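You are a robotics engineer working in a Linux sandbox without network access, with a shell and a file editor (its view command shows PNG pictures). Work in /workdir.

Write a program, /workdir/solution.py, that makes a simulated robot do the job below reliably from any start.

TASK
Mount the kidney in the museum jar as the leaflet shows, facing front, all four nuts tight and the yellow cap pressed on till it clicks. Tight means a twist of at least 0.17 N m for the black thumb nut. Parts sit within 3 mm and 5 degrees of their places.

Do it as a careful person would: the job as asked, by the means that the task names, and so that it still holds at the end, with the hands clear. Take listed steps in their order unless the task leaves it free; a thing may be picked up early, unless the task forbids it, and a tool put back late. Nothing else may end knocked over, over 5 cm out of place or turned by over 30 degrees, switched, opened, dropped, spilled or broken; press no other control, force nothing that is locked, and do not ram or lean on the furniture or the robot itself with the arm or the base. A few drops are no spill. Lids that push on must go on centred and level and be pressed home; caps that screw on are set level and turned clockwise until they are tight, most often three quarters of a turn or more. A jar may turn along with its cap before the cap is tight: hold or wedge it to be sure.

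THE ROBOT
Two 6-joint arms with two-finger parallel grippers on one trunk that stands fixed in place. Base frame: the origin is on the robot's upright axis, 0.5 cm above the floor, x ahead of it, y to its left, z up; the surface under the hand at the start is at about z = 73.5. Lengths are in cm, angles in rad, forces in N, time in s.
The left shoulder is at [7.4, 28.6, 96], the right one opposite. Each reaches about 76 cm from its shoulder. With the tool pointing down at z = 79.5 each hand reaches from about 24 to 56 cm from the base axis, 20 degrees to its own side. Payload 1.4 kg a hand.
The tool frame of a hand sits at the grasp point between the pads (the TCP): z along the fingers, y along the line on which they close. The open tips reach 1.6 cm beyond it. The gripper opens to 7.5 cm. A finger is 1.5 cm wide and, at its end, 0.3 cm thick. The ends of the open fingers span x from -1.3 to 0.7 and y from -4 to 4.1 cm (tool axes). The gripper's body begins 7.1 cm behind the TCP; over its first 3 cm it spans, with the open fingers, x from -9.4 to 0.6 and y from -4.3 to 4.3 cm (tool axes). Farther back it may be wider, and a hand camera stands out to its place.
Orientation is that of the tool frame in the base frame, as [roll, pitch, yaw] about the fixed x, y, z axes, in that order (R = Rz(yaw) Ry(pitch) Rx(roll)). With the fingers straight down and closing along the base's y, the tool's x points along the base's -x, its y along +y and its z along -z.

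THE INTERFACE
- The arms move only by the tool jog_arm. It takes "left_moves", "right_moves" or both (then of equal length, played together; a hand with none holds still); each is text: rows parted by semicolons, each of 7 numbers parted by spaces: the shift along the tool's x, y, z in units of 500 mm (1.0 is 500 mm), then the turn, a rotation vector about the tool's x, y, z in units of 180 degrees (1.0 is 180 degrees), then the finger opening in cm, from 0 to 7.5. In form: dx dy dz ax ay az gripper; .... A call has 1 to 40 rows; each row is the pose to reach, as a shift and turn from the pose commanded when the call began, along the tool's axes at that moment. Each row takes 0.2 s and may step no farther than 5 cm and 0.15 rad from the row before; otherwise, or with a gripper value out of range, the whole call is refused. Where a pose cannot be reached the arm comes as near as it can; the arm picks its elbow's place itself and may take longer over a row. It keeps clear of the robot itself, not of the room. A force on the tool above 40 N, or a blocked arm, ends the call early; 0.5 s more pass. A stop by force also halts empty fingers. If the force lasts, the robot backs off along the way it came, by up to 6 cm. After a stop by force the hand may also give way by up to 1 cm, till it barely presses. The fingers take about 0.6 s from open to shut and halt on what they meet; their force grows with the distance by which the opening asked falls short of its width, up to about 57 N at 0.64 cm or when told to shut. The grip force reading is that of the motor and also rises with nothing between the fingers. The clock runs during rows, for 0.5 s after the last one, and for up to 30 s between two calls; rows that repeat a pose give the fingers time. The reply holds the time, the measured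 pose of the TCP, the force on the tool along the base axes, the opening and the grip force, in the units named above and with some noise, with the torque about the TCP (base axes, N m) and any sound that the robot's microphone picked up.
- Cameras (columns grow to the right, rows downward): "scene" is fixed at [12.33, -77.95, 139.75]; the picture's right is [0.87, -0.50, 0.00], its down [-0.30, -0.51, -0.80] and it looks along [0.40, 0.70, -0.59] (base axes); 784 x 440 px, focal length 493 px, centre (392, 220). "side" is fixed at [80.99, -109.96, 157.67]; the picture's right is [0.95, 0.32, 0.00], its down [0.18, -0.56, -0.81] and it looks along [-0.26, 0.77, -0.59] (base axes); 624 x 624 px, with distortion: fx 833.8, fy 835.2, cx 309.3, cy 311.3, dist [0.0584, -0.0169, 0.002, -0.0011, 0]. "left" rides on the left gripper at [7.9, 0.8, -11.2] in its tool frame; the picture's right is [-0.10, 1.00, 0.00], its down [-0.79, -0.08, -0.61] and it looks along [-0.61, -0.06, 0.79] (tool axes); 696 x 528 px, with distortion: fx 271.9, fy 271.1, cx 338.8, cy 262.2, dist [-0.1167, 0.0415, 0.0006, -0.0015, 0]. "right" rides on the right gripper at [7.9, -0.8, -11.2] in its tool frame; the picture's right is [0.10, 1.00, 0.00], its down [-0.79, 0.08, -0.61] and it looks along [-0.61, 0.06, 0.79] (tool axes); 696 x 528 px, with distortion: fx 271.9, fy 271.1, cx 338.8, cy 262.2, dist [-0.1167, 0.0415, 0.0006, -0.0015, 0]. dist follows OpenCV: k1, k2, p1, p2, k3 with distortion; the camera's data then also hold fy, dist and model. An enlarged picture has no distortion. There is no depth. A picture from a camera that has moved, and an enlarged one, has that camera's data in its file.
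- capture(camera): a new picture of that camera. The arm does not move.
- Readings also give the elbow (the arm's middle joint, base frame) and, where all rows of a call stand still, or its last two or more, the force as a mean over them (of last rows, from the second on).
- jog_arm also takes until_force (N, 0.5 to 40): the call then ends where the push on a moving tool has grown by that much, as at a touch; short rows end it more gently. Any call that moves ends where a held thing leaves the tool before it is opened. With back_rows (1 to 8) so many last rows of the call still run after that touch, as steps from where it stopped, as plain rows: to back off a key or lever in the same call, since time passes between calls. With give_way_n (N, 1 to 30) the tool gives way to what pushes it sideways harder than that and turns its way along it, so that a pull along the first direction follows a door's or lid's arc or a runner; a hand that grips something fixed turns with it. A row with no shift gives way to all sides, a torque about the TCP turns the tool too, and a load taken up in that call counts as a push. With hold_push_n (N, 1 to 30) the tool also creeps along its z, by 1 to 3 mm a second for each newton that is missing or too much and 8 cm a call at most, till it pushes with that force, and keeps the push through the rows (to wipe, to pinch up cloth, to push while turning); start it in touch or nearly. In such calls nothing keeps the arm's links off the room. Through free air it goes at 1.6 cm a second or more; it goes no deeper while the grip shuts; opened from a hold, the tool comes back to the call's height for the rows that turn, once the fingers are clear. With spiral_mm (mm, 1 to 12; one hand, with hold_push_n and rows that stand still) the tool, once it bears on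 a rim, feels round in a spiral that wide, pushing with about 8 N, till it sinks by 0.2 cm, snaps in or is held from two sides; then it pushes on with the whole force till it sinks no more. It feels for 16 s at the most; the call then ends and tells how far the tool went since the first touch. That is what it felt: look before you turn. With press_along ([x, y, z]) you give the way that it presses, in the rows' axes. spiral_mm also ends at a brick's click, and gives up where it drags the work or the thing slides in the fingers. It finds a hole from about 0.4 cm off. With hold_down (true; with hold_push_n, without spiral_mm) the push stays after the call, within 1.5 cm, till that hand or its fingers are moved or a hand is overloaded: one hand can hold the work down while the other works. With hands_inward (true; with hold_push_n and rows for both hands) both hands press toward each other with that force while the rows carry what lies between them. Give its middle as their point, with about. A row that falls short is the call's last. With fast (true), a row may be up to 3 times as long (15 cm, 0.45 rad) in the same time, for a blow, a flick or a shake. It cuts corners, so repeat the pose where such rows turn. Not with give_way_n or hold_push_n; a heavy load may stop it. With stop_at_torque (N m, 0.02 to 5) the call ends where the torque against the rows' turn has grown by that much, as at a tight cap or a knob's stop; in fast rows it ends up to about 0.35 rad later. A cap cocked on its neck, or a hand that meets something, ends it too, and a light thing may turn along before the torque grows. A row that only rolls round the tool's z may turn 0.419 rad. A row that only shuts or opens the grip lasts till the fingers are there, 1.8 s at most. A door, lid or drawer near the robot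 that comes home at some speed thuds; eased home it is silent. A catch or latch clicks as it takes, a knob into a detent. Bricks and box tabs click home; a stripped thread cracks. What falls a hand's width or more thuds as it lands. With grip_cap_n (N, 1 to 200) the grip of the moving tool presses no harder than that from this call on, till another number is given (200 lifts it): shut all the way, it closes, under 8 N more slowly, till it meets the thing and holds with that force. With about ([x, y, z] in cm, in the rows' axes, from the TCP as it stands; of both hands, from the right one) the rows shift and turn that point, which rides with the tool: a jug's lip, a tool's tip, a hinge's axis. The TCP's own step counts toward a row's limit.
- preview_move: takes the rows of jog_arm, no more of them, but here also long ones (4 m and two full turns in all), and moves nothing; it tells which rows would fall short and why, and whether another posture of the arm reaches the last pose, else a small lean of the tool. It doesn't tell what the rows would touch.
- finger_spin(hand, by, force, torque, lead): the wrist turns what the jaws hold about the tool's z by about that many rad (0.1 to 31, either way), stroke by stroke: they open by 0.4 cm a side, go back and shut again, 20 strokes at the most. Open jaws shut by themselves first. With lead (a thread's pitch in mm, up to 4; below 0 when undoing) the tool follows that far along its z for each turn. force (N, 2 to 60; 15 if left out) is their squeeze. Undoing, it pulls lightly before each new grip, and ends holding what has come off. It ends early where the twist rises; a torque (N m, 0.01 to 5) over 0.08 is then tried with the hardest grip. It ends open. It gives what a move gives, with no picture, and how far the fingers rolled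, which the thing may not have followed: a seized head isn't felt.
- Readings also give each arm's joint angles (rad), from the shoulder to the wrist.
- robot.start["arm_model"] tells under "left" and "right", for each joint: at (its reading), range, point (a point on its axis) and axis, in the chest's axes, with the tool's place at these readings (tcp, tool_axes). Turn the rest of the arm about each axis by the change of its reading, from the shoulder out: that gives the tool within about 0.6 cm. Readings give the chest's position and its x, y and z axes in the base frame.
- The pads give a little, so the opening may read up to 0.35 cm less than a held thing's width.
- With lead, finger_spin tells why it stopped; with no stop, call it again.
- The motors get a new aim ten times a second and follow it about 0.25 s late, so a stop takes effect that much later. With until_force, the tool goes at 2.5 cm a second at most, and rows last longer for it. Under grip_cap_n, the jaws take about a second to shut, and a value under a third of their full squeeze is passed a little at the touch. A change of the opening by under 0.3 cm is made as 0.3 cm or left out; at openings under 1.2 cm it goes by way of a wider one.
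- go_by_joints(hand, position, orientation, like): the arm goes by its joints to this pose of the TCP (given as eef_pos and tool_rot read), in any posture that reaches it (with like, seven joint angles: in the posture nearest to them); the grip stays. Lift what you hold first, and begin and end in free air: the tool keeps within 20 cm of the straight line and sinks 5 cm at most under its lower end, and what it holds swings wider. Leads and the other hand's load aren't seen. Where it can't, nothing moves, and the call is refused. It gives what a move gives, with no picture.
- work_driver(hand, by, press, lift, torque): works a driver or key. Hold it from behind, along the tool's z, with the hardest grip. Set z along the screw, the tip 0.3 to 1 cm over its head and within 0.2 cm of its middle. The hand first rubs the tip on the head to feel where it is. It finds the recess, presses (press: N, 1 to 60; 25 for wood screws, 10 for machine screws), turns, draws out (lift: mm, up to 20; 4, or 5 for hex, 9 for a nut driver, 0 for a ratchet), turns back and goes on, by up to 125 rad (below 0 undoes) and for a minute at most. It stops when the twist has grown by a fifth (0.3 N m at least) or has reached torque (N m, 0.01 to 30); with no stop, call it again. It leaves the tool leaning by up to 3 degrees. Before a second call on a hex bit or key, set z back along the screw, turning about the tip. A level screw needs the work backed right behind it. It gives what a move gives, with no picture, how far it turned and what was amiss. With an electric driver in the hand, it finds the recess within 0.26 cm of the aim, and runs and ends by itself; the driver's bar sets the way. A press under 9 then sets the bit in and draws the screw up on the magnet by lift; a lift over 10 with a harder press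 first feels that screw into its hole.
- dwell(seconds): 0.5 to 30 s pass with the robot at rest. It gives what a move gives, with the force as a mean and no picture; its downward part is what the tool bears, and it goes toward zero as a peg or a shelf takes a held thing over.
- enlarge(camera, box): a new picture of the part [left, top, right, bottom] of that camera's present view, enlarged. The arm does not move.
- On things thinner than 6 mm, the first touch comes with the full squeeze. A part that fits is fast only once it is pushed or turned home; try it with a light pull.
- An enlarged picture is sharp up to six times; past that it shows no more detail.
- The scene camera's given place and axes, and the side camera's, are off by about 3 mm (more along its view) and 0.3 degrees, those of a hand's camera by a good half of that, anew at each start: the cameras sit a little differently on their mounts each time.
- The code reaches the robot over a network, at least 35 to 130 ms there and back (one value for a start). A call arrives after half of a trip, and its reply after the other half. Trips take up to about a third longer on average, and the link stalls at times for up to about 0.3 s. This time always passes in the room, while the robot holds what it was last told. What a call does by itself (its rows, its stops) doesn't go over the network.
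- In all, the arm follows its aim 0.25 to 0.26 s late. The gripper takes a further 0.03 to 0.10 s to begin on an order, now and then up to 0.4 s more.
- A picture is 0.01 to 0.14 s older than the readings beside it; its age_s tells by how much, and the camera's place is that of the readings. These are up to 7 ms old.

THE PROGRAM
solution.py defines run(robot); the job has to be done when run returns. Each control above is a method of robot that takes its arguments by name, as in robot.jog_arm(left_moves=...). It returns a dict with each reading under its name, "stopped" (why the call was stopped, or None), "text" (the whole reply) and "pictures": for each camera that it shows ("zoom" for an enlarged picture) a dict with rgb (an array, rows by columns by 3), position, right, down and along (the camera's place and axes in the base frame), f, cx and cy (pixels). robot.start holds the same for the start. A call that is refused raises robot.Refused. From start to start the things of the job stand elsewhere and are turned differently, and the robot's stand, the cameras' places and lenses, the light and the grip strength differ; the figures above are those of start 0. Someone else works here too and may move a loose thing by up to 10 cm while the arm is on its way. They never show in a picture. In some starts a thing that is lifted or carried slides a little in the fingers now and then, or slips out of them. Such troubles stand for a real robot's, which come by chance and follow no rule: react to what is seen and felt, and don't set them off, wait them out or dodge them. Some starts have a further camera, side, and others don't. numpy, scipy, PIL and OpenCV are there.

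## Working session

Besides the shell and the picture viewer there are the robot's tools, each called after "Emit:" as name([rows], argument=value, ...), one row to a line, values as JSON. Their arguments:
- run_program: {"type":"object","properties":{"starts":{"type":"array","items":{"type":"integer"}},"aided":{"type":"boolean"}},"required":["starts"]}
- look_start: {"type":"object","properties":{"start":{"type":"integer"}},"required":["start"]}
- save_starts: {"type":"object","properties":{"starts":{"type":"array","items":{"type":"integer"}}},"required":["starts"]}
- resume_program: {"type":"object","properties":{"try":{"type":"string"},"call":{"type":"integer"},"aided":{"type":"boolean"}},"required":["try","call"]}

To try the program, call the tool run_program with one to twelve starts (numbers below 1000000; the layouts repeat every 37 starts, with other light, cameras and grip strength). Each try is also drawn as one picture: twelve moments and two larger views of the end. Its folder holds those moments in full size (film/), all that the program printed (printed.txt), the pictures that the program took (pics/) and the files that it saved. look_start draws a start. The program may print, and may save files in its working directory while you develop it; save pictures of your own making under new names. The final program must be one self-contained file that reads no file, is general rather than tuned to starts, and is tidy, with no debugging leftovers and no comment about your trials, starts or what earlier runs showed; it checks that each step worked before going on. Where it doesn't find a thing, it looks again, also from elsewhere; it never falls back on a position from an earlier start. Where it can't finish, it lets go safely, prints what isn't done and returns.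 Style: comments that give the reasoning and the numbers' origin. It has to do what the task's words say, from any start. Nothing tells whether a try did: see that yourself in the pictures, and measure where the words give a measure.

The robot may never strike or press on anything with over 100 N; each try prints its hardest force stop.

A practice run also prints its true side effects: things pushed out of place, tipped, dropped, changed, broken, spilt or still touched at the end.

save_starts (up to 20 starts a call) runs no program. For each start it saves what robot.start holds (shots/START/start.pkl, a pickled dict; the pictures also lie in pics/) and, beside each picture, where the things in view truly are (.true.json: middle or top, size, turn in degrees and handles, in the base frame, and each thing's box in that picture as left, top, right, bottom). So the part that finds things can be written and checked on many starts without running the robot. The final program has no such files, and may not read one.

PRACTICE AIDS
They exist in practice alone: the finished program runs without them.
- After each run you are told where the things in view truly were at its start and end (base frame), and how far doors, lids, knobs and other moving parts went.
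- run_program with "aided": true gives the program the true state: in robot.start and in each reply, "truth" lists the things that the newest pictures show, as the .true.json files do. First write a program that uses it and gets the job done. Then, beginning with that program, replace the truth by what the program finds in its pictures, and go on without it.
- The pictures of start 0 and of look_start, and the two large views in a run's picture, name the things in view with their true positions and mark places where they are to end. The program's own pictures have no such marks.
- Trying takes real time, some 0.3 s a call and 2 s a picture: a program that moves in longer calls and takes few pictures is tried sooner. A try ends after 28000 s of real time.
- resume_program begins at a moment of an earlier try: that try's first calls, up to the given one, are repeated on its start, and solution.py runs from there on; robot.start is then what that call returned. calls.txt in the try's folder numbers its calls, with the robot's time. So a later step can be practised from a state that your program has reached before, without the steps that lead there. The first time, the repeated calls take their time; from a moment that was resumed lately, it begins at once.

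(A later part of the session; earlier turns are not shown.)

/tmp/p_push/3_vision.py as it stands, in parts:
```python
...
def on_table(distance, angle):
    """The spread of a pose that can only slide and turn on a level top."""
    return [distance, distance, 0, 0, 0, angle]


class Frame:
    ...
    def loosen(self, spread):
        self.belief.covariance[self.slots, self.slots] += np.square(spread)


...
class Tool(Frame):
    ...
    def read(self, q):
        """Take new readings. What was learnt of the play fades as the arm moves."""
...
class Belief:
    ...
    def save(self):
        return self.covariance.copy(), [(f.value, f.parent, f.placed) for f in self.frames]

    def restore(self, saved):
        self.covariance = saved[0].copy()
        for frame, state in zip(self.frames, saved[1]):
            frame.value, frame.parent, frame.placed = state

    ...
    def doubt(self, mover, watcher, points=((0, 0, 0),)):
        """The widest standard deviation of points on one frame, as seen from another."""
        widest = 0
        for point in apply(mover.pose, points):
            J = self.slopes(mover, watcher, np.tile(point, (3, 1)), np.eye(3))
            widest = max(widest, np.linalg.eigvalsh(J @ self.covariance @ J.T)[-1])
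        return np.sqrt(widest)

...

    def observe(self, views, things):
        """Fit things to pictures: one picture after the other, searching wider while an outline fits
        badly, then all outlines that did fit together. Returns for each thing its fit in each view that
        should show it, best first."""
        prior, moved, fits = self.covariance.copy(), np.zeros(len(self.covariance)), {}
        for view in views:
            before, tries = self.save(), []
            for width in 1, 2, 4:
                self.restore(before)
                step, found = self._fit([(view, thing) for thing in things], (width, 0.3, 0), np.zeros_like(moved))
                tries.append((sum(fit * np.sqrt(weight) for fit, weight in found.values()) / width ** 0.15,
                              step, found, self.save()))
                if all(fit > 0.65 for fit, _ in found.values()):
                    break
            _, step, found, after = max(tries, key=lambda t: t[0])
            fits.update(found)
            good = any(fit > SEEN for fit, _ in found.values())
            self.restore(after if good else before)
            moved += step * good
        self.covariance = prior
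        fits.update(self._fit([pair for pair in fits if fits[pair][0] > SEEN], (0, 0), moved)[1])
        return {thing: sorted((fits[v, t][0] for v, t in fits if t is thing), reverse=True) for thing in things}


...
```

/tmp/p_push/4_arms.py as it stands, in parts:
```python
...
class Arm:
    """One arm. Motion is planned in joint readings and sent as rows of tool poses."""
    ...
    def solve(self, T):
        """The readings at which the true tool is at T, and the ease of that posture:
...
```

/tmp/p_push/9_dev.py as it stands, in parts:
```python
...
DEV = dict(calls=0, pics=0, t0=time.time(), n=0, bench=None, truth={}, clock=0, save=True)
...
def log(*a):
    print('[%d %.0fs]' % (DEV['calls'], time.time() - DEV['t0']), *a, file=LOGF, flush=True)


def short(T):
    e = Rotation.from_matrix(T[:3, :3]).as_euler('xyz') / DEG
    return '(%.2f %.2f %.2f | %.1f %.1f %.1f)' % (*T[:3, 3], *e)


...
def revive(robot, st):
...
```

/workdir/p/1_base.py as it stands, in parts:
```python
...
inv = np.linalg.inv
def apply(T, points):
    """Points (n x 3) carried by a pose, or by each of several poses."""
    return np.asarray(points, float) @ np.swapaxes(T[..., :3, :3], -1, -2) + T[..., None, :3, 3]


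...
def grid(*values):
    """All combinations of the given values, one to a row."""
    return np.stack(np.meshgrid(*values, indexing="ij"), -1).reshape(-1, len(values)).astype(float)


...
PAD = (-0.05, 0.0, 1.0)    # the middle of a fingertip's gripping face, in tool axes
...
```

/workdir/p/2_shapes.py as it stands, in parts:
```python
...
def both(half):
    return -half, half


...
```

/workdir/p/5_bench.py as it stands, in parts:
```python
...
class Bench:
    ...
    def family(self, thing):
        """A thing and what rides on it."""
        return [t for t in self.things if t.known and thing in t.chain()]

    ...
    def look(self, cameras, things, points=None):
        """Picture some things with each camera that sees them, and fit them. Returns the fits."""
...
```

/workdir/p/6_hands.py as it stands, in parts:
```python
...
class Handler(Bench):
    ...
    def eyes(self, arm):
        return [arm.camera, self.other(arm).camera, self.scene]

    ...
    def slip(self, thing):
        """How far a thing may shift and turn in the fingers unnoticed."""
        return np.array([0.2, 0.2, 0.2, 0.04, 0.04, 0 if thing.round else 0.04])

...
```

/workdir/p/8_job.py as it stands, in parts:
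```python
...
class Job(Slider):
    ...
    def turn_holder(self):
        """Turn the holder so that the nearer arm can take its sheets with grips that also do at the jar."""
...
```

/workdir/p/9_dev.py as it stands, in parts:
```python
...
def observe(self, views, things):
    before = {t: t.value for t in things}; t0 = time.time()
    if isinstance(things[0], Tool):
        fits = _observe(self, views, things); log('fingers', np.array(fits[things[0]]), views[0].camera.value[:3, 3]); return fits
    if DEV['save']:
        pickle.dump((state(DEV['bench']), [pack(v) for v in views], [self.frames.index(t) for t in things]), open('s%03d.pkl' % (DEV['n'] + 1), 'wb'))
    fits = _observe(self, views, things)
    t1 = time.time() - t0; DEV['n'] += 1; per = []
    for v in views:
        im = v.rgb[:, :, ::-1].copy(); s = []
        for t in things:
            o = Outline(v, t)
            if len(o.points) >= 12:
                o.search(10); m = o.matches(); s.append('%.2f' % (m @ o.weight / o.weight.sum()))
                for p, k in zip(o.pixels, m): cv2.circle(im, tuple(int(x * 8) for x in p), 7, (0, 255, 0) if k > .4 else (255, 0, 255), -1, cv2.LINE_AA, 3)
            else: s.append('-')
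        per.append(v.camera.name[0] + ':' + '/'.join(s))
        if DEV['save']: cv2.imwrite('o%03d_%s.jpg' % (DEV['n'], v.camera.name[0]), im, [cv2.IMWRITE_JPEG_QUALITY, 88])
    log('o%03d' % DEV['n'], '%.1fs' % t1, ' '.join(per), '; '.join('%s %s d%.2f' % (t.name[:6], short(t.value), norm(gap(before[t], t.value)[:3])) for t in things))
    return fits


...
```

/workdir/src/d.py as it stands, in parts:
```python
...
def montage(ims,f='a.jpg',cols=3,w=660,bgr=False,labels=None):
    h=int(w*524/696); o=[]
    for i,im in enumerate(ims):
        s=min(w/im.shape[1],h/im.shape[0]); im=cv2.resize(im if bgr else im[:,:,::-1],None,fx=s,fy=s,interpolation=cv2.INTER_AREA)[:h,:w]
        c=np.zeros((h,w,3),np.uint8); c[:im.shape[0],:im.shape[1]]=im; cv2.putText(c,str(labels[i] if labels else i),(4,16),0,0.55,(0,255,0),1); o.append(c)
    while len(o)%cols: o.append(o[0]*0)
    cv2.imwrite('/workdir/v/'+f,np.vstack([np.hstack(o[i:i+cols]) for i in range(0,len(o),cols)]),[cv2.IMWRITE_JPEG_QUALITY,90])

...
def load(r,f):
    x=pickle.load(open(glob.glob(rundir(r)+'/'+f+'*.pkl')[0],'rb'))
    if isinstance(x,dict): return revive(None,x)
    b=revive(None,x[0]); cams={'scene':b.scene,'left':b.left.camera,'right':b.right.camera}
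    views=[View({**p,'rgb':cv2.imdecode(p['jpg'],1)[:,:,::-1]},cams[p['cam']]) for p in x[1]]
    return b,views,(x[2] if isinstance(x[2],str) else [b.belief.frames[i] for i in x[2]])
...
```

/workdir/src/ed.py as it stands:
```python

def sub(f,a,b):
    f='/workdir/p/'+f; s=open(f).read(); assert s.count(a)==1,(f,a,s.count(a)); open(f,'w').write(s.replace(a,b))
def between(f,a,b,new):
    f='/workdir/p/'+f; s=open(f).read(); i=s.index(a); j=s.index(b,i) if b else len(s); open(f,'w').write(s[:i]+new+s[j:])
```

Emit:
run_program(starts=[14,0])

```text
start 14: the program ran to its end; ended at 316 s after 324 calls; force stops 0; side effects: jar backing is still touched; picture: runs/028_start14/film.png
truly, at the start (base frame, cm): blue backing plate middle [69.9, 15.8, 81.2], turned -103.0 degrees; kidney mount middle [63.0, 17.4, 81.2], turned -103.0 degrees; red fibre gasket middle [51.5, 26.3, 76.4], turned -115.0 degrees; clear jar lid middle [65.5, -34.3, 76.2], turned -104.0 degrees; black thumb nut middle [45.0, -3.0, 75.5], turned -33.0 degrees; black thumb nut middle [34.5, -21.7, 75.5], turned -77.0 degrees; black thumb nut middle [39.9, -3.6, 75.5], turned -16.0 degrees; black thumb nut middle [36.7, -14.6, 75.5], turned -13.0 degrees; yellow filler cap middle [43.3, -32.5, 75.6], turned 107.0 degrees; museum jar middle [56.5, -1.3, 83.2], turned -102.0 degrees; gasket rest middle [51.5, 26.3, 75.5], turned -115.0 degrees
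truly, at the end (base frame, cm): blue backing plate middle [58.1, -1.6, 94.6], turned -93.0 degrees; kidney mount middle [63.4, 14.2, 81.2], turned -64.0 degrees; red fibre gasket middle [51.5, 26.3, 76.4], turned -115.0 degrees; clear jar lid middle [65.5, -34.3, 76.2], turned -104.0 degrees; black thumb nut middle [45.0, -3.0, 75.5], turned -33.0 degrees; black thumb nut middle [34.5, -21.7, 75.5], turned -77.0 degrees; black thumb nut middle [39.9, -3.6, 75.5], turned -16.0 degrees; black thumb nut middle [36.7, -14.6, 75.5], turned -13.0 degrees; yellow filler cap middle [43.3, -32.5, 75.6], turned 107.0 degrees; museum jar middle [56.0, -1.3, 83.2], turned -97.0 degrees; plate holder middle [66.5, 15.7, 76.5], turned -64.0 degrees; gasket rest middle [51.5, 26.3, 75.5], turned -115.0 degrees
Mishap: the blue plate won't go down

start 0: the program ran to its end; ended at 63 s after 64 calls; force stops 0; side effects: none; picture: runs/028_start0/film.png
truly, at the start (base frame, cm): blue backing plate middle [73.2, 9.0, 79.9], turned -118.0 degrees; kidney mount middle [67.0, 12.3, 79.9], turned -118.0 degrees; red fibre gasket middle [43.6, 21.0, 75.1], turned -111.0 degrees; clear jar lid middle [54.9, -39.5, 74.9], turned 77.0 degrees; black thumb nut middle [39.3, -16.7, 74.2], turned 158.0 degrees; black thumb nut middle [35.1, -21.5, 74.2], turned 26.0 degrees; black thumb nut middle [45.5, -19.0, 74.2], turned -27.0 degrees; black thumb nut middle [44.5, -24.4, 74.2], turned 146.0 degrees; yellow filler cap middle [35.7, -38.6, 74.3], turned -18.0 degrees; museum jar middle [50.3, -6.7, 81.8], turned -96.0 degrees; gasket rest middle [43.6, 21.0, 74.2], turned -111.0 degrees
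truly, at the end (base frame, cm): blue backing plate middle [73.7, 8.4, 79.9], turned -120.0 degrees; kidney mount middle [67.6, 11.9, 79.9], turned -120.0 degrees; red fibre gasket middle [43.6, 21.0, 75.1], turned -111.0 degrees; clear jar lid middle [54.9, -39.5, 74.9], turned 77.0 degrees; black thumb nut middle [39.3, -16.7, 74.2], turned 158.0 degrees; black thumb nut middle [35.1, -21.5, 74.2], turned 26.0 degrees; black thumb nut middle [45.5, -19.0, 74.2], turned -27.0 degrees; black thumb nut middle [44.5, -24.4, 74.2], turned 146.0 degrees; yellow filler cap middle [35.7, -38.6, 74.3], turned -18.0 degrees; plate holder middle [70.6, 10.1, 75.2], turned -120.0 degrees; gasket rest middle [43.6, 21.0, 74.2], turned -111.0 degrees; museum jar middle [50.3, -6.7, 81.8], turned -96.0 degrees
Mishap: the fingers shut to 0.00 cm on the holder
```

```bash
cd /workdir && ./L 028.14 'STEP 2' 'lower [1-9]\.| o0' 130; ./L 028.0 'STEP 2' 'lower [1-9]\.| o0' 130
```

```text
[44 52s] ===== STEP 2 the blue plate in the rear groove clock 35.3
[44 52s] plan jar -4.700818353564102 2.2875715184624936 (array([ 0., 0., 16.]), 'left', '(-6.70 -1.12 14.23 | 180.0 52.0 -90.0)')
[62 67s] slide 0.6 0.4 of 2.0 (0.15 0.22 0.07 | 0.4 0.1 3.1) 2.99 [-0.05 0. -0.3 ]
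[63 68s] slide 1.2 1.0 of 2.0 (0.01 0.74 0.04 | 1.1 -0.0 8.2) 3.02 [ 0.03 0.06 -0.46]
[64 69s] slide 1.8 1.7 of 2.0 (-0.07 1.27 0.13 | 1.8 -0.2 13.8) 3.06 [-0.18 -0.1 -0.58]
[65 70s] slide 2.1 1.9 of 2.0 (-0.05 1.22 0.20 | 1.6 -0.5 15.9) 3.06 [-0.15 -0.05 -0.55]
[72 77s] plan jar 1.6096783711967895 2.2875715184624936 False
[72 77s] plan holder -21.28553354229759 2.018932443955806 (array([ 0.23, -0.12, 39.88]), 'left', '(-5.82 -3.13 3.22 | -180.0 49.0 
[88 91s] slide 0.6 0.5 of 4.9 (0.03 0.05 0.06 | 0.3 -0.2 4.3) 4.18 [-0.01 0.36 -0.21]
[89 92s] slide 1.2 1.1 of 4.9 (0.20 -0.02 0.07 | 0.2 -0.3 9.1) 4.18 [-0.02 0.15 -0.06]
[90 93s] slide 1.8 1.7 of 4.9 (0.19 0.12 0.10 | 0.3 -0.3 14.0) 4.18 [-0.05 0.18 -0.17]
[91 94s] slide 2.4 2.2 of 4.9 (0.42 0.07 0.04 | 0.3 -0.2 18.2) 4.18 [-0.03 0. -0.18]
[92 96s] slide 3.0 2.9 of 4.9 (0.54 0.21 -0.02 | 0.3 -0.2 23.4) 4.18 [-0.02 -0.35 -0.08]
[93 96s] slide 3.6 3.4 of 4.9 (0.50 0.23 0.04 | 0.3 -0.2 27.8) 4.18 [-0.07 -0.05 -0.16]
[94 97s] slide 4.2 4.0 of 4.9 (0.62 0.28 0.04 | 0.3 -0.2 32.4) 4.18 [-0.05 -0.05 -0.16]
[95 99s] slide 4.8 4.6 of 4.9 (0.58 0.32 0.06 | 0.3 -0.3 37.7) 4.18 [-0.1 -0.07 -0.15]
[96 100s] slide 5.1 4.9 of 4.9 (0.75 0.35 0.01 | 0.3 -0.3 39.6) 4.18 [-0.09 0.03 -0.45]
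[103 106s] plan holder 2.0036093756586206 2.018932443955806 False
[103 106s] grip left 1.2430747327004554 (-2.50 0.00 10.80 | 180.0 84.0 180.0)
[114 116s] shut 0.43
[129 136s] inspect [-0.05 -0.2 12.64 -0.01 -0.08 -2.88] doubt 0.023
[134 143s] inspect [-0.14 0.15 12.79 -0.09 -0.18 0.17] doubt 0.020
[147 156s] inspect [-0.13 0.09 12.54 0.25 0.2 -0.03] doubt 0.019
[153 162s] inspect [-0.05 0.06 12.05 0.03 0.01 0.05] doubt 0.019
[162 170s] lower 11.45 [ 0.14 0.32 11.86 1.32 -0.39 -0.37]
[163 171s] rub [-0.03 -0.31 11.48 -0.03 -0.03 -0.12]
[164 172s] lower 11.10 [ 0.08 -0.18 11.44 0.06 -0.31 -0.35]
[165 173s] rub [ 0.15 -0.21 11.38 -0.45 -0.5 -0.54]
[166 174s] rub [ 0.06 -0.17 11.33 -0.2 -0.49 -0.55]
[167 175s] lower 10.75 [ 0.16 -0.14 11.3 0.48 -0.81 -0.81]
[168 176s] rub [ 0.01 -0.19 11.32 0.14 -0.33 -0.61]
[169 177s] rub [ 0.05 -0.18 11.18 0.1 -0.43 -0.67]
[182 189s] inspect [-0.03 -0.04 11.98 -0.21 -0.04 0.08] doubt 0.018
[191 197s] lower 11.45 [ 0.13 0.06 11.51 0.31 -0.54 -0.35]
[192 198s] lower 11.10 [ 0.25 0.05 11.48 0.76 -0.95 -0.84]
[193 199s] rub [-0.08 -0.07 11.49 0.46 -0.56 -0.36]
[194 200s] rub [ 0.01 -0.06 11.5 -0.02 -0.57 -0.36]
[195 201s] rub [ 0.08 0.04 11.49 0.27 -0.63 -0.26]
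[196 202s] rub [ 0.03 0.07 11.55 0.65 -0.48 -0.41]
[197 203s] rub [ 0.03 0.06 11.51 0.65 -0.43 -0.34]
[210 216s] inspect [ 0.05 0.09 12.34 0.31 -0.25 -0.09] doubt 0.019
[220 226s] inspect [ 0. -0.01 12.14 -0.27 -0.08 0.07] doubt 0.018
[221 228s] lower 11.45 [ 0.06 0.1 11.54 0.4 -0.27 -0.1 ]
[222 229s] lower 11.10 [ 0.09 0.1 11.5 0.69 -0.47 -0.26]
[223 230s] rub [ 0.05 -0.04 11.53 0.28 -0.33 -0.2 ]
[224 231s] rub [ 0.04 0.04 11.53 -0.04 -0.23 -0.07]
[225 232s] rub [-0.02 0.05 11.49 0.18 -0.27 0.08]
[226 233s] rub [-0.05 -0.17 11.62 -0.45 -0.17 0.05]
[227 234s] rub [-0.06 -0.1 11.56 -0.55 -0.07 0.14]
[240 246s] inspect [ 0.11 -0.1 11.95 -0.38 -0.16 -0.05] doubt 0.018
[242 249s] lower 11.45 [ 0.05 0.04 11.63 0.32 -0.03 -0.15]
[243 250s] lower 11.10 [ 0.14 -0.01 11.49 0.37 -0.32 -0.33]
[244 251s] rub [ 0.1 -0.03 11.54 0.15 -0.24 -0.22]
[245 252s] rub [ 0.05 -0.05 11.54 0.11 -0.26 -0.25]
[246 253s] rub [ 0.06 -0.04 11.54 0.04 -0.28 -0.25]
[247 254s] rub [ 0.06 -0.03 11.57 -0.01 -0.25 -0.15]
[248 255s] rub [ 0.06 -0.01 11.55 -0.07 -0.24 -0.07]
[253 260s] inspect [-0.01 0.02 12.02 -0. -0.11 -0.01] doubt 0.018
[254 261s] lower 11.45 [ 0.04 0.12 11.68 0.5 0.02 -0.23]
[255 262s] lower 11.10 [ 0.08 0.13 11.57 0.48 -0.13 -0.23]
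[256 263s] rub [ 0. -0.06 11.55 -0.05 0.02 0.09]
[257 264s] rub [-0.03 0.01 11.7 -0.02 0.05 -0.14]
[258 265s] rub [-0.01 0.03 11.72 -0.33 0.04 0.32]
[259 266s] rub [ 0.01 -0.1 11.6 -0.33 -0.07 0.13]
[260 267s] rub [ 0.03 -0.02 11.63 -0.3 -0.09 -0.01]
[265 272s] inspect [-0.05 0.07 12.03 0.03 0.08 -0.01] doubt 0.018
[274 280s] lower 11.45 [ 0.08 0.29 11.86 1.24 -0.28 -0.24]
[275 280s] rub [-0.05 -0.13 11.57 0.23 0.08 0.18]
[276 281s] lower 11.10 [ 0. -0.16 11.55 0.35 -0.09 -0.16]
[277 282s] rub [ 0.02 -0.05 11.61 -0.4 0.05 0.01]
[278 283s] rub [ 0.09 0.02 11.53 0.34 -0.22 -0.27]
[279 284s] rub [ 0.02 0.05 11.55 0.52 -0.04 -0.11]
[280 285s] rub [ 0.05 -0.08 11.56 0.11 -0.13 -0.28]
[286 291s] inspect [-0.01 -0.06 12.12 -0.02 -0.12 -0.19] doubt 0.018
[295 298s] lower 11.45 [ 0.21 -0.05 11.55 0.37 -0.54 -0.53]
[296 299s] lower 11.10 [ 0.21 -0.03 11.5 0.5 -0.5 -0.57]
[297 300s] rub [-0.02 -0.11 11.47 0.03 -0.42 -0.36]
[298 301s] rub [ 0.01 -0.02 11.48 -0.1 -0.41 -0.1 ]
[299 302s] rub [ 0.04 -0.01 11.56 0.09 -0.07 -0.25]
[300 303s] rub [ 0.01 -0.01 11.58 0.08 -0.02 -0.04]
[301 304s] rub [ 0.03 -0.02 11.56 -0.01 -0.08 -0.1 ]
[308 311s] inspect [ 0.03 -0.06 12.21 -0.1 0.02 0.08] doubt 0.018
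[317 319s] lower 11.45 [-0.05 -0.06 11.75 -0.04 0.11 -0.03]
[318 320s] rub [-0.08 -0.06 11.62 -0.53 0.33 0.29]
[319 320s] lower 11.10 [ 0. 0.01 11.64 0.14 0.15 -0.19]
[320 321s] rub [-0.03 -0.11 11.67 -0.37 0.34 0.06]
[321 322s] rub [ 0.02 -0.12 11.64 -0.52 0.13 -0.06]
[322 323s] rub [-0.06 -0.09 11.64 -0.44 0.38 0.04]
[323 323s] rub [-0.03 -0.14 11.74 -0.53 0.31 -0.05]
[324 324s] TROUBLE the blue plate won't go down
[43 51s] ===== STEP 2 the blue plate in the rear groove clock 35.0
[43 52s] plan holder -24.99084067693225 1.8145390880222203 (array([-2., 0., 52.]), 'left', '(-5.45 -4.35 3.22 | 180.0 49.0 -114.7)
[64 70s] TROUBLE the fingers shut to 0.00 cm on the holder
```

```bash
cd /workdir && ./L 028.14 'STEP 2' 'lower|rub|slide|insp' 200 | head -16;  ./L 028.0 'STEP 2' 'lower|rub|slide|insp' 200; ./m 028.14 3 520 o012 o021 o030
```

```text
[44 52s] ===== STEP 2 the blue plate in the rear groove clock 35.3
[44 52s] plan jar -4.700818353564102 2.2875715184624936 (array([ 0., 0., 16.]), 'left', '(-6.70 -1.12 14.23 | 180.0 52.0 -90.0)')
[49 57s] o010 0.3s l:0.77 jar (56.45 -1.46 -0.00 | 0.0 0.0 -102.1) d0.21
[54 60s] o011 0.2s l:0.76 jar (56.44 -1.46 -0.00 | 0.0 0.0 -102.1) d0.00
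[72 77s] o012 0.7s l:0.81 r:0.80 s:0.72 jar (55.97 -1.31 -0.00 | 0.0 0.0 -96.6) d1.72
[72 77s] plan jar 1.6096783711967895 2.2875715184624936 False
[72 77s] plan holder -21.28553354229759 2.018932443955806 (array([ 0.23, -0.12, 39.88]), 'left', '(-5.82 -3.13 3.22 | -180.0 49.0 -139.0)')
[81 85s] o013 0.2s l:0.88/0.93/0.86 holder (66.35 16.55 -0.00 | 0.0 -0.0 -103.2) d0.05; blue p (-0.02 3.60 0.78 | 0.0 -0.0 -0.2) d0.01; kidney (0.00 -2.46 0.78 | 1.3 0.0 -0.0) d0.01
[85 88s] o014 0.2s l:0.87/0.89/0.85 holder (66.36 16.55 -0.00 | 0.0 -0.0 -103.2) d0.00; blue p (-0.03 3.60 0.78 | 0.0 -0.0 -0.1) d0.00; kidney (0.00 -2.46 0.78 | 1.3 0.0 -0.0) d0.00
[103 106s] o015 0.9s l:0.84/0.95/0.80 r:0.85/0.55/0.63 s:0.81/0.85/0.68 holder (66.51 15.75 -0.00 | 0.0 -0.0 -64.1) d0.03; blue p (-0.02 3.61 0.78 | 0.0 -0.0 -0.2) d0.01; kidney (0.00 -2.44 0.78 | 1.4
[103 106s] plan holder 2.0036093756586206 2.018932443955806 False
[103 106s] grip left 1.2430747327004554 (-2.50 0.00 10.80 | 180.0 84.0 180.0)
[108 111s] o016 0.5s l:0.80/0.94/0.54 holder (66.48 15.75 -0.00 | 0.0 -0.0 -64.1) d0.02; blue p (-0.02 3.61 0.78 | 0.0 -0.0 -0.1) d0.00; kidney (0.00 -2.44 0.78 | 1.4 0.0 -0.1) d0.00
[111 114s] o017 0.5s l:0.73/0.92/0.58 holder (66.48 15.75 -0.00 | 0.0 -0.0 -64.1) d0.00; blue p (-0.02 3.61 0.78 | 0.0 -0.0 -0.1) d0.00; kidney (-0.00 -2.43 0.78 | 1.4 0.0 -0.1) d0.00
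[114 116s] shut 0.43
[129 136s] o018 1.2s l:0.95/0.42 r:0.83/0.72 s:0.15/0.73 blue p (10.26 -0.24 3.61 | 153.1 -83.0 -152.7) d0.30; jar (56.13 -1.24 -0.00 | 0.0 0.0 -96.5) d0.12
[43 51s] ===== STEP 2 the blue plate in the rear groove clock 35.0
[43 52s] plan holder -24.99084067693225 1.8145390880222203 (array([-2., 0., 52.]), 'left', '(-5.45 -4.35 3.22 | 180.0 49.0 -114.7)')
[48 57s] o010 0.2s l:0.82/-/0.78 holder (70.00 10.40 0.00 | 0.0 -0.0 -117.5) d0.37; blue p (-0.03 3.62 0.78 | 0.1 0.0 -0.1) d0.00; kidney (0.00 -2.38 0.78 | 1.7 0.0 -0.0) d0.00
[57 63s] o011 0.5s l:0.82/-/0.63 holder (69.99 10.38 0.00 | 0.0 -0.0 -117.5) d0.02; blue p (-0.03 3.62 0.78 | 0.1 0.0 -0.1) d0.00; kidney (0.00 -2.37 0.78 | 1.7 0.0 -0.0) d0.00
[64 70s] TROUBLE the fingers shut to 0.00 cm on the holder
```

View /workdir/v/m.jpg

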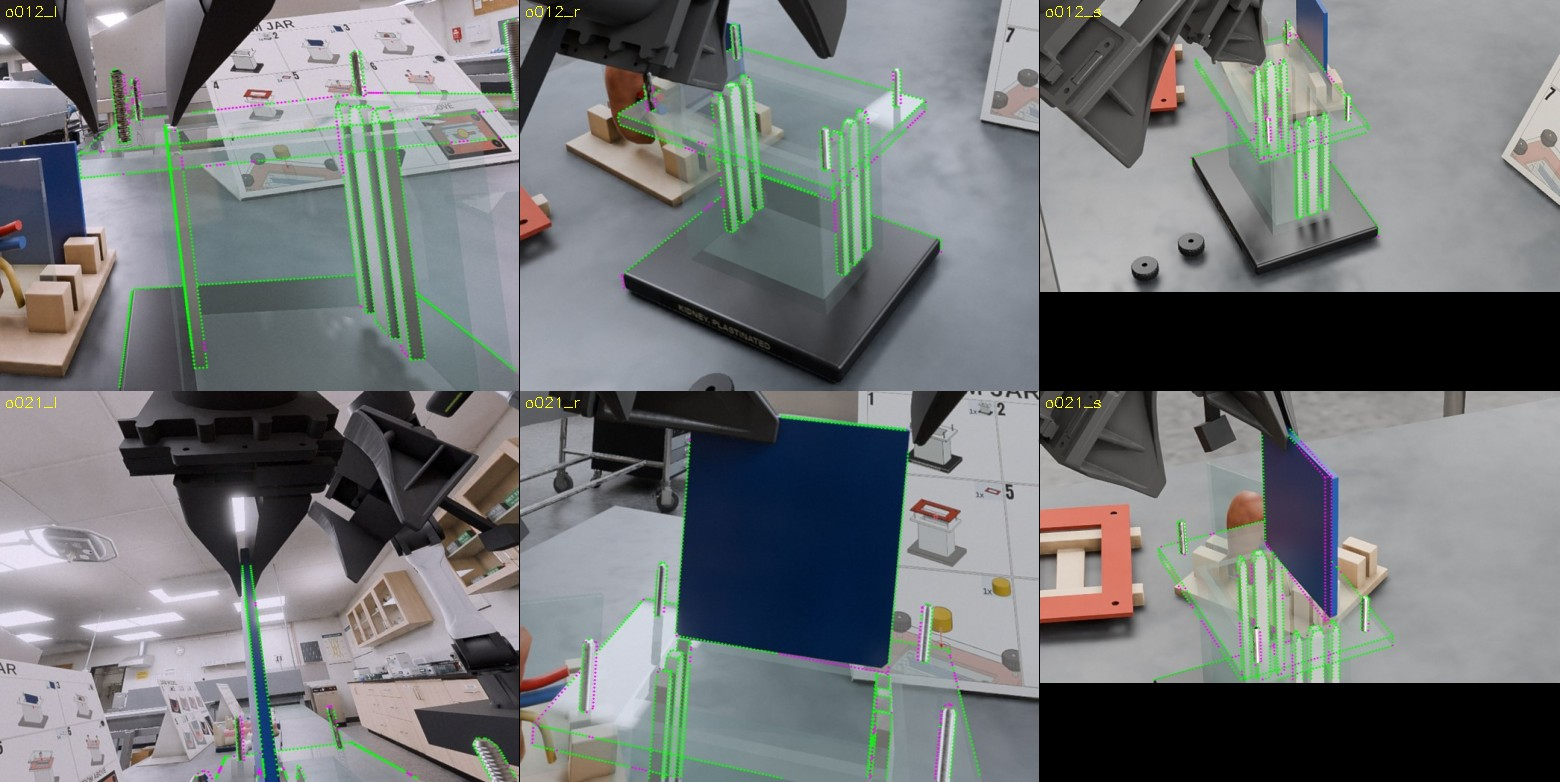

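```bash
cd /workdir && cat > src/e9.py <<'E'
exec(open('/workdir/src/d.py').read())
_f=Belief._fit
def f(s,pairs,widths,moved):
    r=_f(s,pairs,widths,moved); print('   fit',widths,' '.join('%s/%s %.2f(%d)'%(v.camera.name[0],t.name[:4],*x) for (v,t),x in r[1].items()),short(inv(b.jar.pose)@th[0].pose),short(inv(v0)@th[0].value)); return r
Belief._fit=f
DEV['save']=True
for order in eval(sys.argv[3]):
    b,views,th=load(sys.argv[1],sys.argv[2]); v0=th[0].value; print(order,short(inv(b.jar.pose)@th[0].pose),[round(b.belief.doubt(b.jar,v.camera),2) for v in views]); DEV['n']=0
    b.belief.observe([views[i] for i in order],th)
E
python3 src/e9.py 028.14 s018 '[(1,2,0),(2,0,1),(0,1,2)]'; cat > src/e10.py <<'E'
exec(open('/workdir/src/d.py').read())
montage([cv2.imread(f)[::-1,::-1] if f[-5]!='s' else cv2.imread(f) for f in sorted(glob.glob('/tmp/w/o001_*'))],'a.jpg',3,560,bgr=True)
E
python3 src/e10.py
```

```text
(1, 2, 0) (-0.03 1.94 14.69 | -0.3 0.1 0.2) [np.float64(0.13), np.float64(0.62), np.float64(0.04)]
   fit (1, 0.3, 0) r/blue 0.95(179) r/jar 0.77(642) (-0.05 2.09 14.70 | -0.2 0.0 -0.3) (-0.02 0.12 0.00 | 0.0 -0.1 -0.5)
   fit (1, 0.3, 0) s/blue 0.90(137) s/jar 0.72(514) (-0.05 1.96 14.76 | 0.0 0.2 0.0) (-0.02 0.00 0.06 | 0.3 0.1 -0.1)
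   fit (1, 0.3, 0) l/blue 0.90(124) l/jar 0.50(154) (-0.05 1.96 14.76 | 0.1 0.2 0.1) (-0.12 0.04 0.11 | 0.2 0.1 0.0)
   fit (2, 0.3, 0) l/blue 0.90(124) l/jar 0.49(154) (-0.05 1.96 14.76 | 0.1 0.2 0.1) (-0.12 0.04 0.11 | 0.2 0.1 0.0)
   fit (4, 0.3, 0) l/blue 0.89(125) l/jar 0.48(156) (-0.05 1.96 14.76 | 0.0 0.2 0.1) (-0.12 0.04 0.10 | 0.2 0.0 0.0)
   fit (0, 0) r/blue 0.93(178) r/jar 0.72(640) s/blue 0.90(137) s/jar 0.72(512) l/blue 0.89(125) l/jar 0.47(152) (-0.05 1.95 14.76 | 0.0 0.2 0.1) (-0.12 0.04 0.12 | 0.2 0.0 0.0)
[129 1s] o001 1.0s r:0.93/0.74 s:0.90/0.72 l:0.89/0.49 blue p (10.32 0.04 3.52 | 179.9 -84.0 -179.7) d0.17; jar (56.11 -1.23 -0.00 | 0.0 0.0 -96.6) d0.11
(2, 0, 1) (-0.03 1.94 14.69 | -0.3 0.1 0.2) [np.float64(0.13), np.float64(0.62), np.float64(0.04)]
   fit (1, 0.3, 0) s/blue 0.91(137) s/jar 0.72(513) (-0.11 1.96 14.72 | 0.0 0.5 0.1) (-0.08 0.01 0.02 | 0.3 0.4 -0.1)
   fit (1, 0.3, 0) l/blue 0.89(126) l/jar 0.49(154) (-0.19 1.99 14.66 | -0.0 0.4 0.2) (-0.22 0.04 -0.01 | 0.2 0.2 -0.0)
   fit (2, 0.3, 0) l/blue 0.89(126) l/jar 0.46(148) (-0.18 1.98 14.67 | -0.0 0.4 0.2) (-0.21 0.04 0.02 | 0.2 0.3 0.0)
   fit (4, 0.3, 0) l/blue 0.89(126) l/jar 0.46(153) (-0.20 1.99 14.65 | -0.0 0.4 0.2) (-0.23 0.04 -0.01 | 0.2 0.2 -0.0)
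   fit (1, 0.3, 0) r/blue 0.93(178) r/jar 0.75(640) (-0.06 1.97 14.75 | 0.1 0.2 0.1) (-0.10 0.03 0.09 | 0.2 0.0 -0.0)
   fit (0, 0) s/blue 0.90(137) s/jar 0.72(512) l/blue 0.89(126) l/jar 0.51(154) r/blue 0.93(178) r/jar 0.73(640) (-0.05 1.95 14.76 | 0.0 0.2 0.1) (-0.12 0.04 0.11 | 0.2 0.1 0.0)
[129 2s] o001 1.0s s:0.90/0.72 l:0.89/0.49 r:0.93/0.73 blue p (10.33 0.04 3.52 | 179.9 -84.0 -179.7) d0.17; jar (56.11 -1.23 -0.00 | 0.0 0.0 -96.5) d0.11
(0, 1, 2) (-0.03 1.94 14.69 | -0.3 0.1 0.2) [np.float64(0.13), np.float64(0.62), np.float64(0.04)]
   fit (1, 0.3, 0) l/blue 0.94(131) l/jar 0.44(152) (-0.03 1.68 14.64 | -0.2 -1.3 -3.0) (-0.06 -0.26 0.00 | 0.1 -1.4 -3.2)
   fit (2, 0.3, 0) l/blue 0.94(129) l/jar 0.48(156) (-0.03 1.68 14.66 | -0.2 -1.3 -3.0) (-0.06 -0.26 0.00 | 0.1 -1.4 -3.2)
   fit (4, 0.3, 0) l/blue 0.94(129) l/jar 0.46(154) (-0.04 1.69 14.65 | -0.2 -1.3 -3.0) (-0.06 -0.26 0.00 | 0.1 -1.4 -3.2)
   fit (1, 0.3, 0) r/blue 0.80(181) r/jar 0.70(634) (-0.05 1.71 14.85 | -0.1 -0.1 -3.1) (-0.06 -0.25 0.20 | 0.2 -0.2 -3.2)
   fit (1, 0.3, 0) s/blue 0.24(138) s/jar 0.72(512) (-0.06 1.70 14.88 | -0.3 -0.1 -2.9) (-0.07 -0.26 0.24 | 0.1 -0.3 -3.1)
   fit (2, 0.3, 0) s/blue 0.24(138) s/jar 0.72(512) (-0.06 1.70 14.88 | -0.3 -0.1 -2.9) (-0.07 -0.26 0.24 | 0.1 -0.3 -3.1)
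   fit (4, 0.3, 0) s/blue 0.24(138) s/jar 0.72(512) (-0.06 1.70 14.88 | -0.3 -0.1 -2.9) (-0.07 -0.26 0.24 | 0.1 -0.3 -3.1)
   fit (0, 0) l/blue 0.94(126) l/jar 0.45(155) r/blue 0.82(180) r/jar 0.72(639) s/jar 0.72(515) (-0.05 1.76 14.84 | -0.0 -0.1 -2.9) (-0.01 -0.25 0.16 | 0.2 -0.2 -3.2)
[129 4s] o001 1.3s l:0.95/0.41 r:0.82/0.72 s:0.15/0.72 blue p (10.27 -0.25 3.62 | 152.9 -83.0 -152.5) d0.30; jar (56.13 -1.24 -0.00 | 0.0 0.0 -96.5) d0.12
```

View /workdir/v/a.jpg

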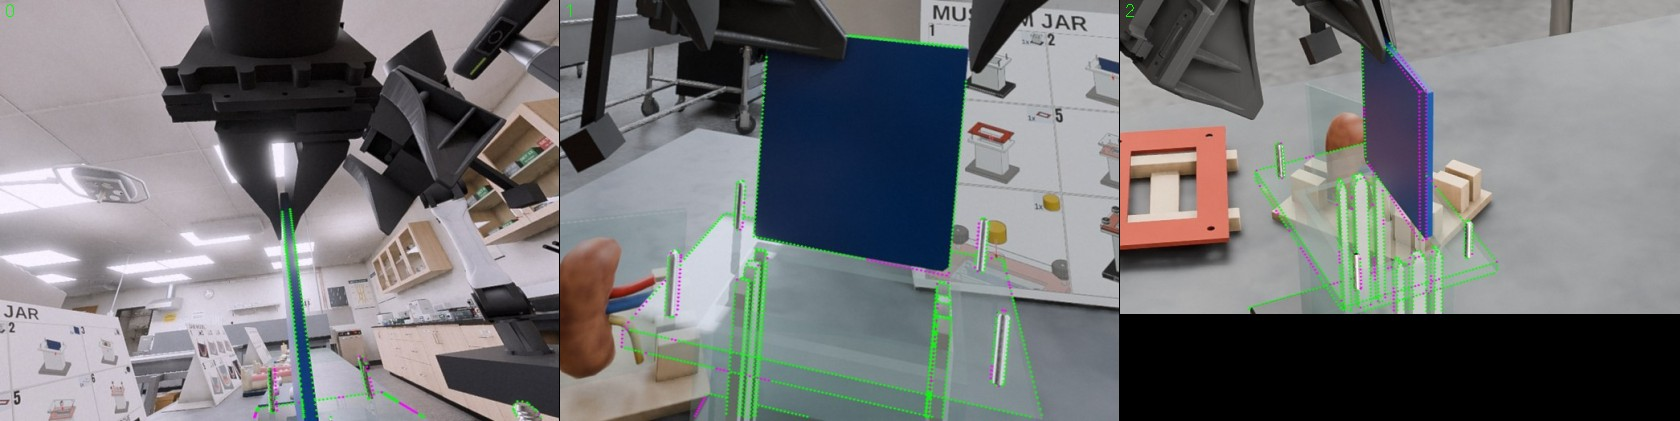

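```bash
cd /workdir && python3 - <<'E'
exec(open('src/ed.py').read())
between('3_vision.py','    def observe(','        prior, moved, fits =','''    def _fit_in_turn(self, views, things):
        """Fit things to one picture after the other, searching wider while an outline fits badly,
        then all outlines that did fit together."""
''')
sub('3_vision.py','''        return {thing: sorted((fits[v, t][0]''','''        return fits

    def observe(self, views, things):
        """Take in pictures of some things. The first picture can mislead, as of a sheet seen edge on, so
        where they disagree each gets its turn at being first. Returns each thing's fits, best first."""
        before, tries = self.save(), []
        for first in range(max(len(views), 1)):
            self.restore(before)
            fits = self._fit_in_turn(views[first:] + views[:first], things)
            tries.append((sum(fit * np.sqrt(weight) for fit, weight in fits.values()), fits, self.save()))
            if all(fit > 0.6 for fit, _ in fits.values()):
                break
        _, fits, after = max(tries, key=lambda t: t[0])
        self.restore(after)
        return {thing: sorted((fits[v, t][0]''')
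sub('6_hands.py','''        """How far a thing may shift and turn in the fingers unnoticed."""
''','''        """How far a thing may shift and turn in the fingers unnoticed. A sheet stays flat between them."""
        if thing in (self.plate, self.mount):
            return np.array([0.2, 0.06, 0.2, 0.012, 0.04, 0.01])
''')
E
cat > t2.py <<'E'
def run(robot):
    b=revive(robot,'/workdir/runs/028_start0/cp_02.pkl')
    _k=Arm.kick
    def kick(s,T,force=(0,0,0)):
        r=_k(s,T,force); log('kick',(apply(inv(b.holder.pose)@s.pose,[PAD])-apply(inv(b.holder.pose)@T,[PAD]))[0],r*1e3,s.trim*1e3,s.solve(T)[1]); return r
    Arm.kick=kick
    _p=Job.pinch
    def pinch(s,arm,thing,w,f):
        st=s.belief.save(); thing.loosen(on_table(.3,.03)); s.look(s.eyes(arm),s.family(thing),apply(arm.pose,grid(both(3),both(3),both(3)))); s.belief.restore(st)
        try: _p(s,arm,thing,w,f)
        finally: thing.loosen(on_table(.3,.03)); s.look(s.eyes(arm),s.family(thing),apply(arm.pose,grid(both(3),both(3),both(3))))
    Job.pinch=pinch
    try: b.turn_holder()
    except Trouble: pass
E
./mk t2.py
```

```text
(no output)
```

Emit:
resume_program(try="028_start0", call=43)

```text
start 0: the program ran to its end; ended at 70 s after 30 calls; force stops 0; side effects: none; picture: runs/029_start0/film.png
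truly, at the start (base frame, cm): blue backing plate middle [73.2, 9.0, 79.9], turned -118.0 degrees; kidney mount middle [67.0, 12.3, 79.9], turned -118.0 degrees; red fibre gasket middle [43.6, 21.0, 75.1], turned -111.0 degrees; clear jar lid middle [54.9, -39.5, 74.9], turned 77.0 degrees; black thumb nut middle [39.3, -16.7, 74.2], turned 158.0 degrees; black thumb nut middle [35.1, -21.5, 74.2], turned 26.0 degrees; black thumb nut middle [45.5, -19.0, 74.2], turned -27.0 degrees; black thumb nut middle [44.5, -24.4, 74.2], turned 146.0 degrees; yellow filler cap middle [35.7, -38.6, 74.3], turned -18.0 degrees; museum jar middle [50.3, -6.7, 81.8], turned -96.0 degrees; gasket rest middle [43.6, 21.0, 74.2], turned -111.0 degrees
truly, at the end (base frame, cm): blue backing plate middle [73.7, 8.1, 79.9], turned -119.0 degrees; kidney mount middle [67.5, 11.6, 79.9], turned -118.0 degrees; red fibre gasket middle [43.6, 21.0, 75.1], turned -111.0 degrees; clear jar lid middle [54.9, -39.5, 74.9], turned 77.0 degrees; black thumb nut middle [39.3, -16.7, 74.2], turned 158.0 degrees; black thumb nut middle [35.1, -21.5, 74.2], turned 26.0 degrees; black thumb nut middle [45.5, -19.0, 74.2], turned -27.0 degrees; black thumb nut middle [44.5, -24.4, 74.2], turned 146.0 degrees; yellow filler cap middle [35.7, -38.6, 74.3], turned -18.0 degrees; plate holder middle [70.5, 9.8, 75.2], turned -118.0 degrees; gasket rest middle [43.6, 21.0, 74.2], turned -111.0 degrees; museum jar middle [50.3, -6.7, 81.8], turned -96.0 degrees
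```

```bash
cd /workdir && ./L 029.0 '.' 'xxx' 150 | head -50; ./m 029.0 3 520 o011 o012 o013
```

```text
[43 17s] plan holder -24.99084067693225 1.8145390880222203 (array([-2., 0., 52.]), 'left', '(-5.45 -4.35 3.22 | 180.0 49.0 -114.7)')
[46 20s] kick [ 0.04 -0.13 0.06] [-0.1 3.14 -0.87 -7.87 -1.08 2.56] [0. 0. 0. 0. 0. 0.] 2.4461404945614618
[48 22s] o010 0.3s l:0.80/-/0.72 holder (69.98 10.39 0.00 | 0.0 -0.0 -117.5) d0.36; blue p (-0.03 3.62 0.78 | 0.1 0.0 -0.1) d0.00; kidney (0.00 -2.38 
[50 23s] kick [-0.17 -0.2 -0.27] [ -3.94 2.69 -15.46 10.26 0.83 -0.7 ] [ 0. 0.47 -0.13 -3.49 -0.16 0.38] 1.595589981672859
[51 24s] kick [-0.2 -0.1 -0.08] [-3.78 0.86 -5.13 4.04 0.58 1.2 ] [ 0. 0.87 -11.65 2.15 -0.04 0.28] 1.5955912949802737
[52 24s] kick [-0.17 0. 0.06] [-2.86 -0.19 1.21 0.94 2.45 -3.92] [ 0. 1. -13.86 2.76 0.05 0.46] 1.5955920362328868
[53 25s] kick [-0.11 -0.04 0.01] [-1.81 -1.24 3.27 -3.61 0.72 -3.66] [ 0. 0.97 -13.68 2.9 0.42 -0.13] 1.5955925399419613
[54 25s] kick [-0.18 0.12 0.44] [-2.09 5.95 1.89 0.02 0.53 -3.77] [ 0. 0.79 -13.14 2.36 0.53 -0.68] 1.5955932899038459
[55 25s] kick [-0.19 0.2 0.37] [ -0.74 -4.97 23.31 -13.54 -1.3 -2.78] [ 0. 1.68 -12.85 2.36 0.6 -1.24] 1.595595231852272
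[56 26s] kick [ 0.13 -0.04 -0.21] [ 1.38 4.29 -18.79 17.09 0.7 3.42] [ 0. 0.94 5.73 -6.22 0.41 -1.66] 1.5955980255403546
[57 26s] kick [0.09 0.02 0. ] [ -1.6 -7.26 17.45 -15.89 0.49 -0.72] [ 0. 1.58 -8.78 5.56 0.51 -1.15] 1.595599647672607
[59 28s] o011 0.4s l:0.83/-/0.65 holder (69.99 10.39 0.00 | 0.0 -0.0 -117.5) d0.01; blue p (-0.03 3.62 0.78 | 0.1 0.0 -0.1) d0.00; kidney (0.00 -2.37 
[61 31s] kick [ 0.1 -0.29 -0.55] [ 0.15 0.8 -17.62 4.3 -1.6 1.7 ] [ 0. 0.07 4.52 -5.14 0.59 -1.25] 0.38039167366704874
[62 31s] kick [ 0.09 -0.24 -0.18] [ -0.37 0.22 -1.53 -11.19 -1.44 -1.33] [ 0. 0.19 -8.93 -4.49 0.35 -1. ] 0.3803957539475675
[63 32s] kick [ 0.1 -0.22 -0.38] [ 0.42 -0.03 -10.73 0.69 0.11 -0.4 ] [ 0. 0.22 -9.16 -10.97 0.13 -1.2 ] 0.3803983735108716
[64 33s] kick [ 0.1 -0.19 -0.17] [ -1.16 7.58 -18.47 3.23 -1.3 -0.1 ] [ 0. 0.22 -16.42 -10.86 0.15 -1.26] 0.38039992165592196
[68 39s] o012 3.6s l:0.67/-/0.70 r:0.74/0.86/0.59 s:0.82/0.86/0.75 holder (70.03 10.32 0.00 | 0.0 -0.0 -117.7) d0.08; blue p (-0.03 3.61 0.78 | 0.1 0.
[69 43s] TROUBLE the fingers shut to 0.00 cm on the holder
[73 49s] o013 4.3s l:-0.02/-0.01/0.10 r:0.73/0.90/0.57 s:0.85/0.87/0.62 holder (70.43 9.48 0.00 | 0.0 -0.0 -118.5) d1.01; blue p (-0.04 3.59 0.78 | 0.
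```

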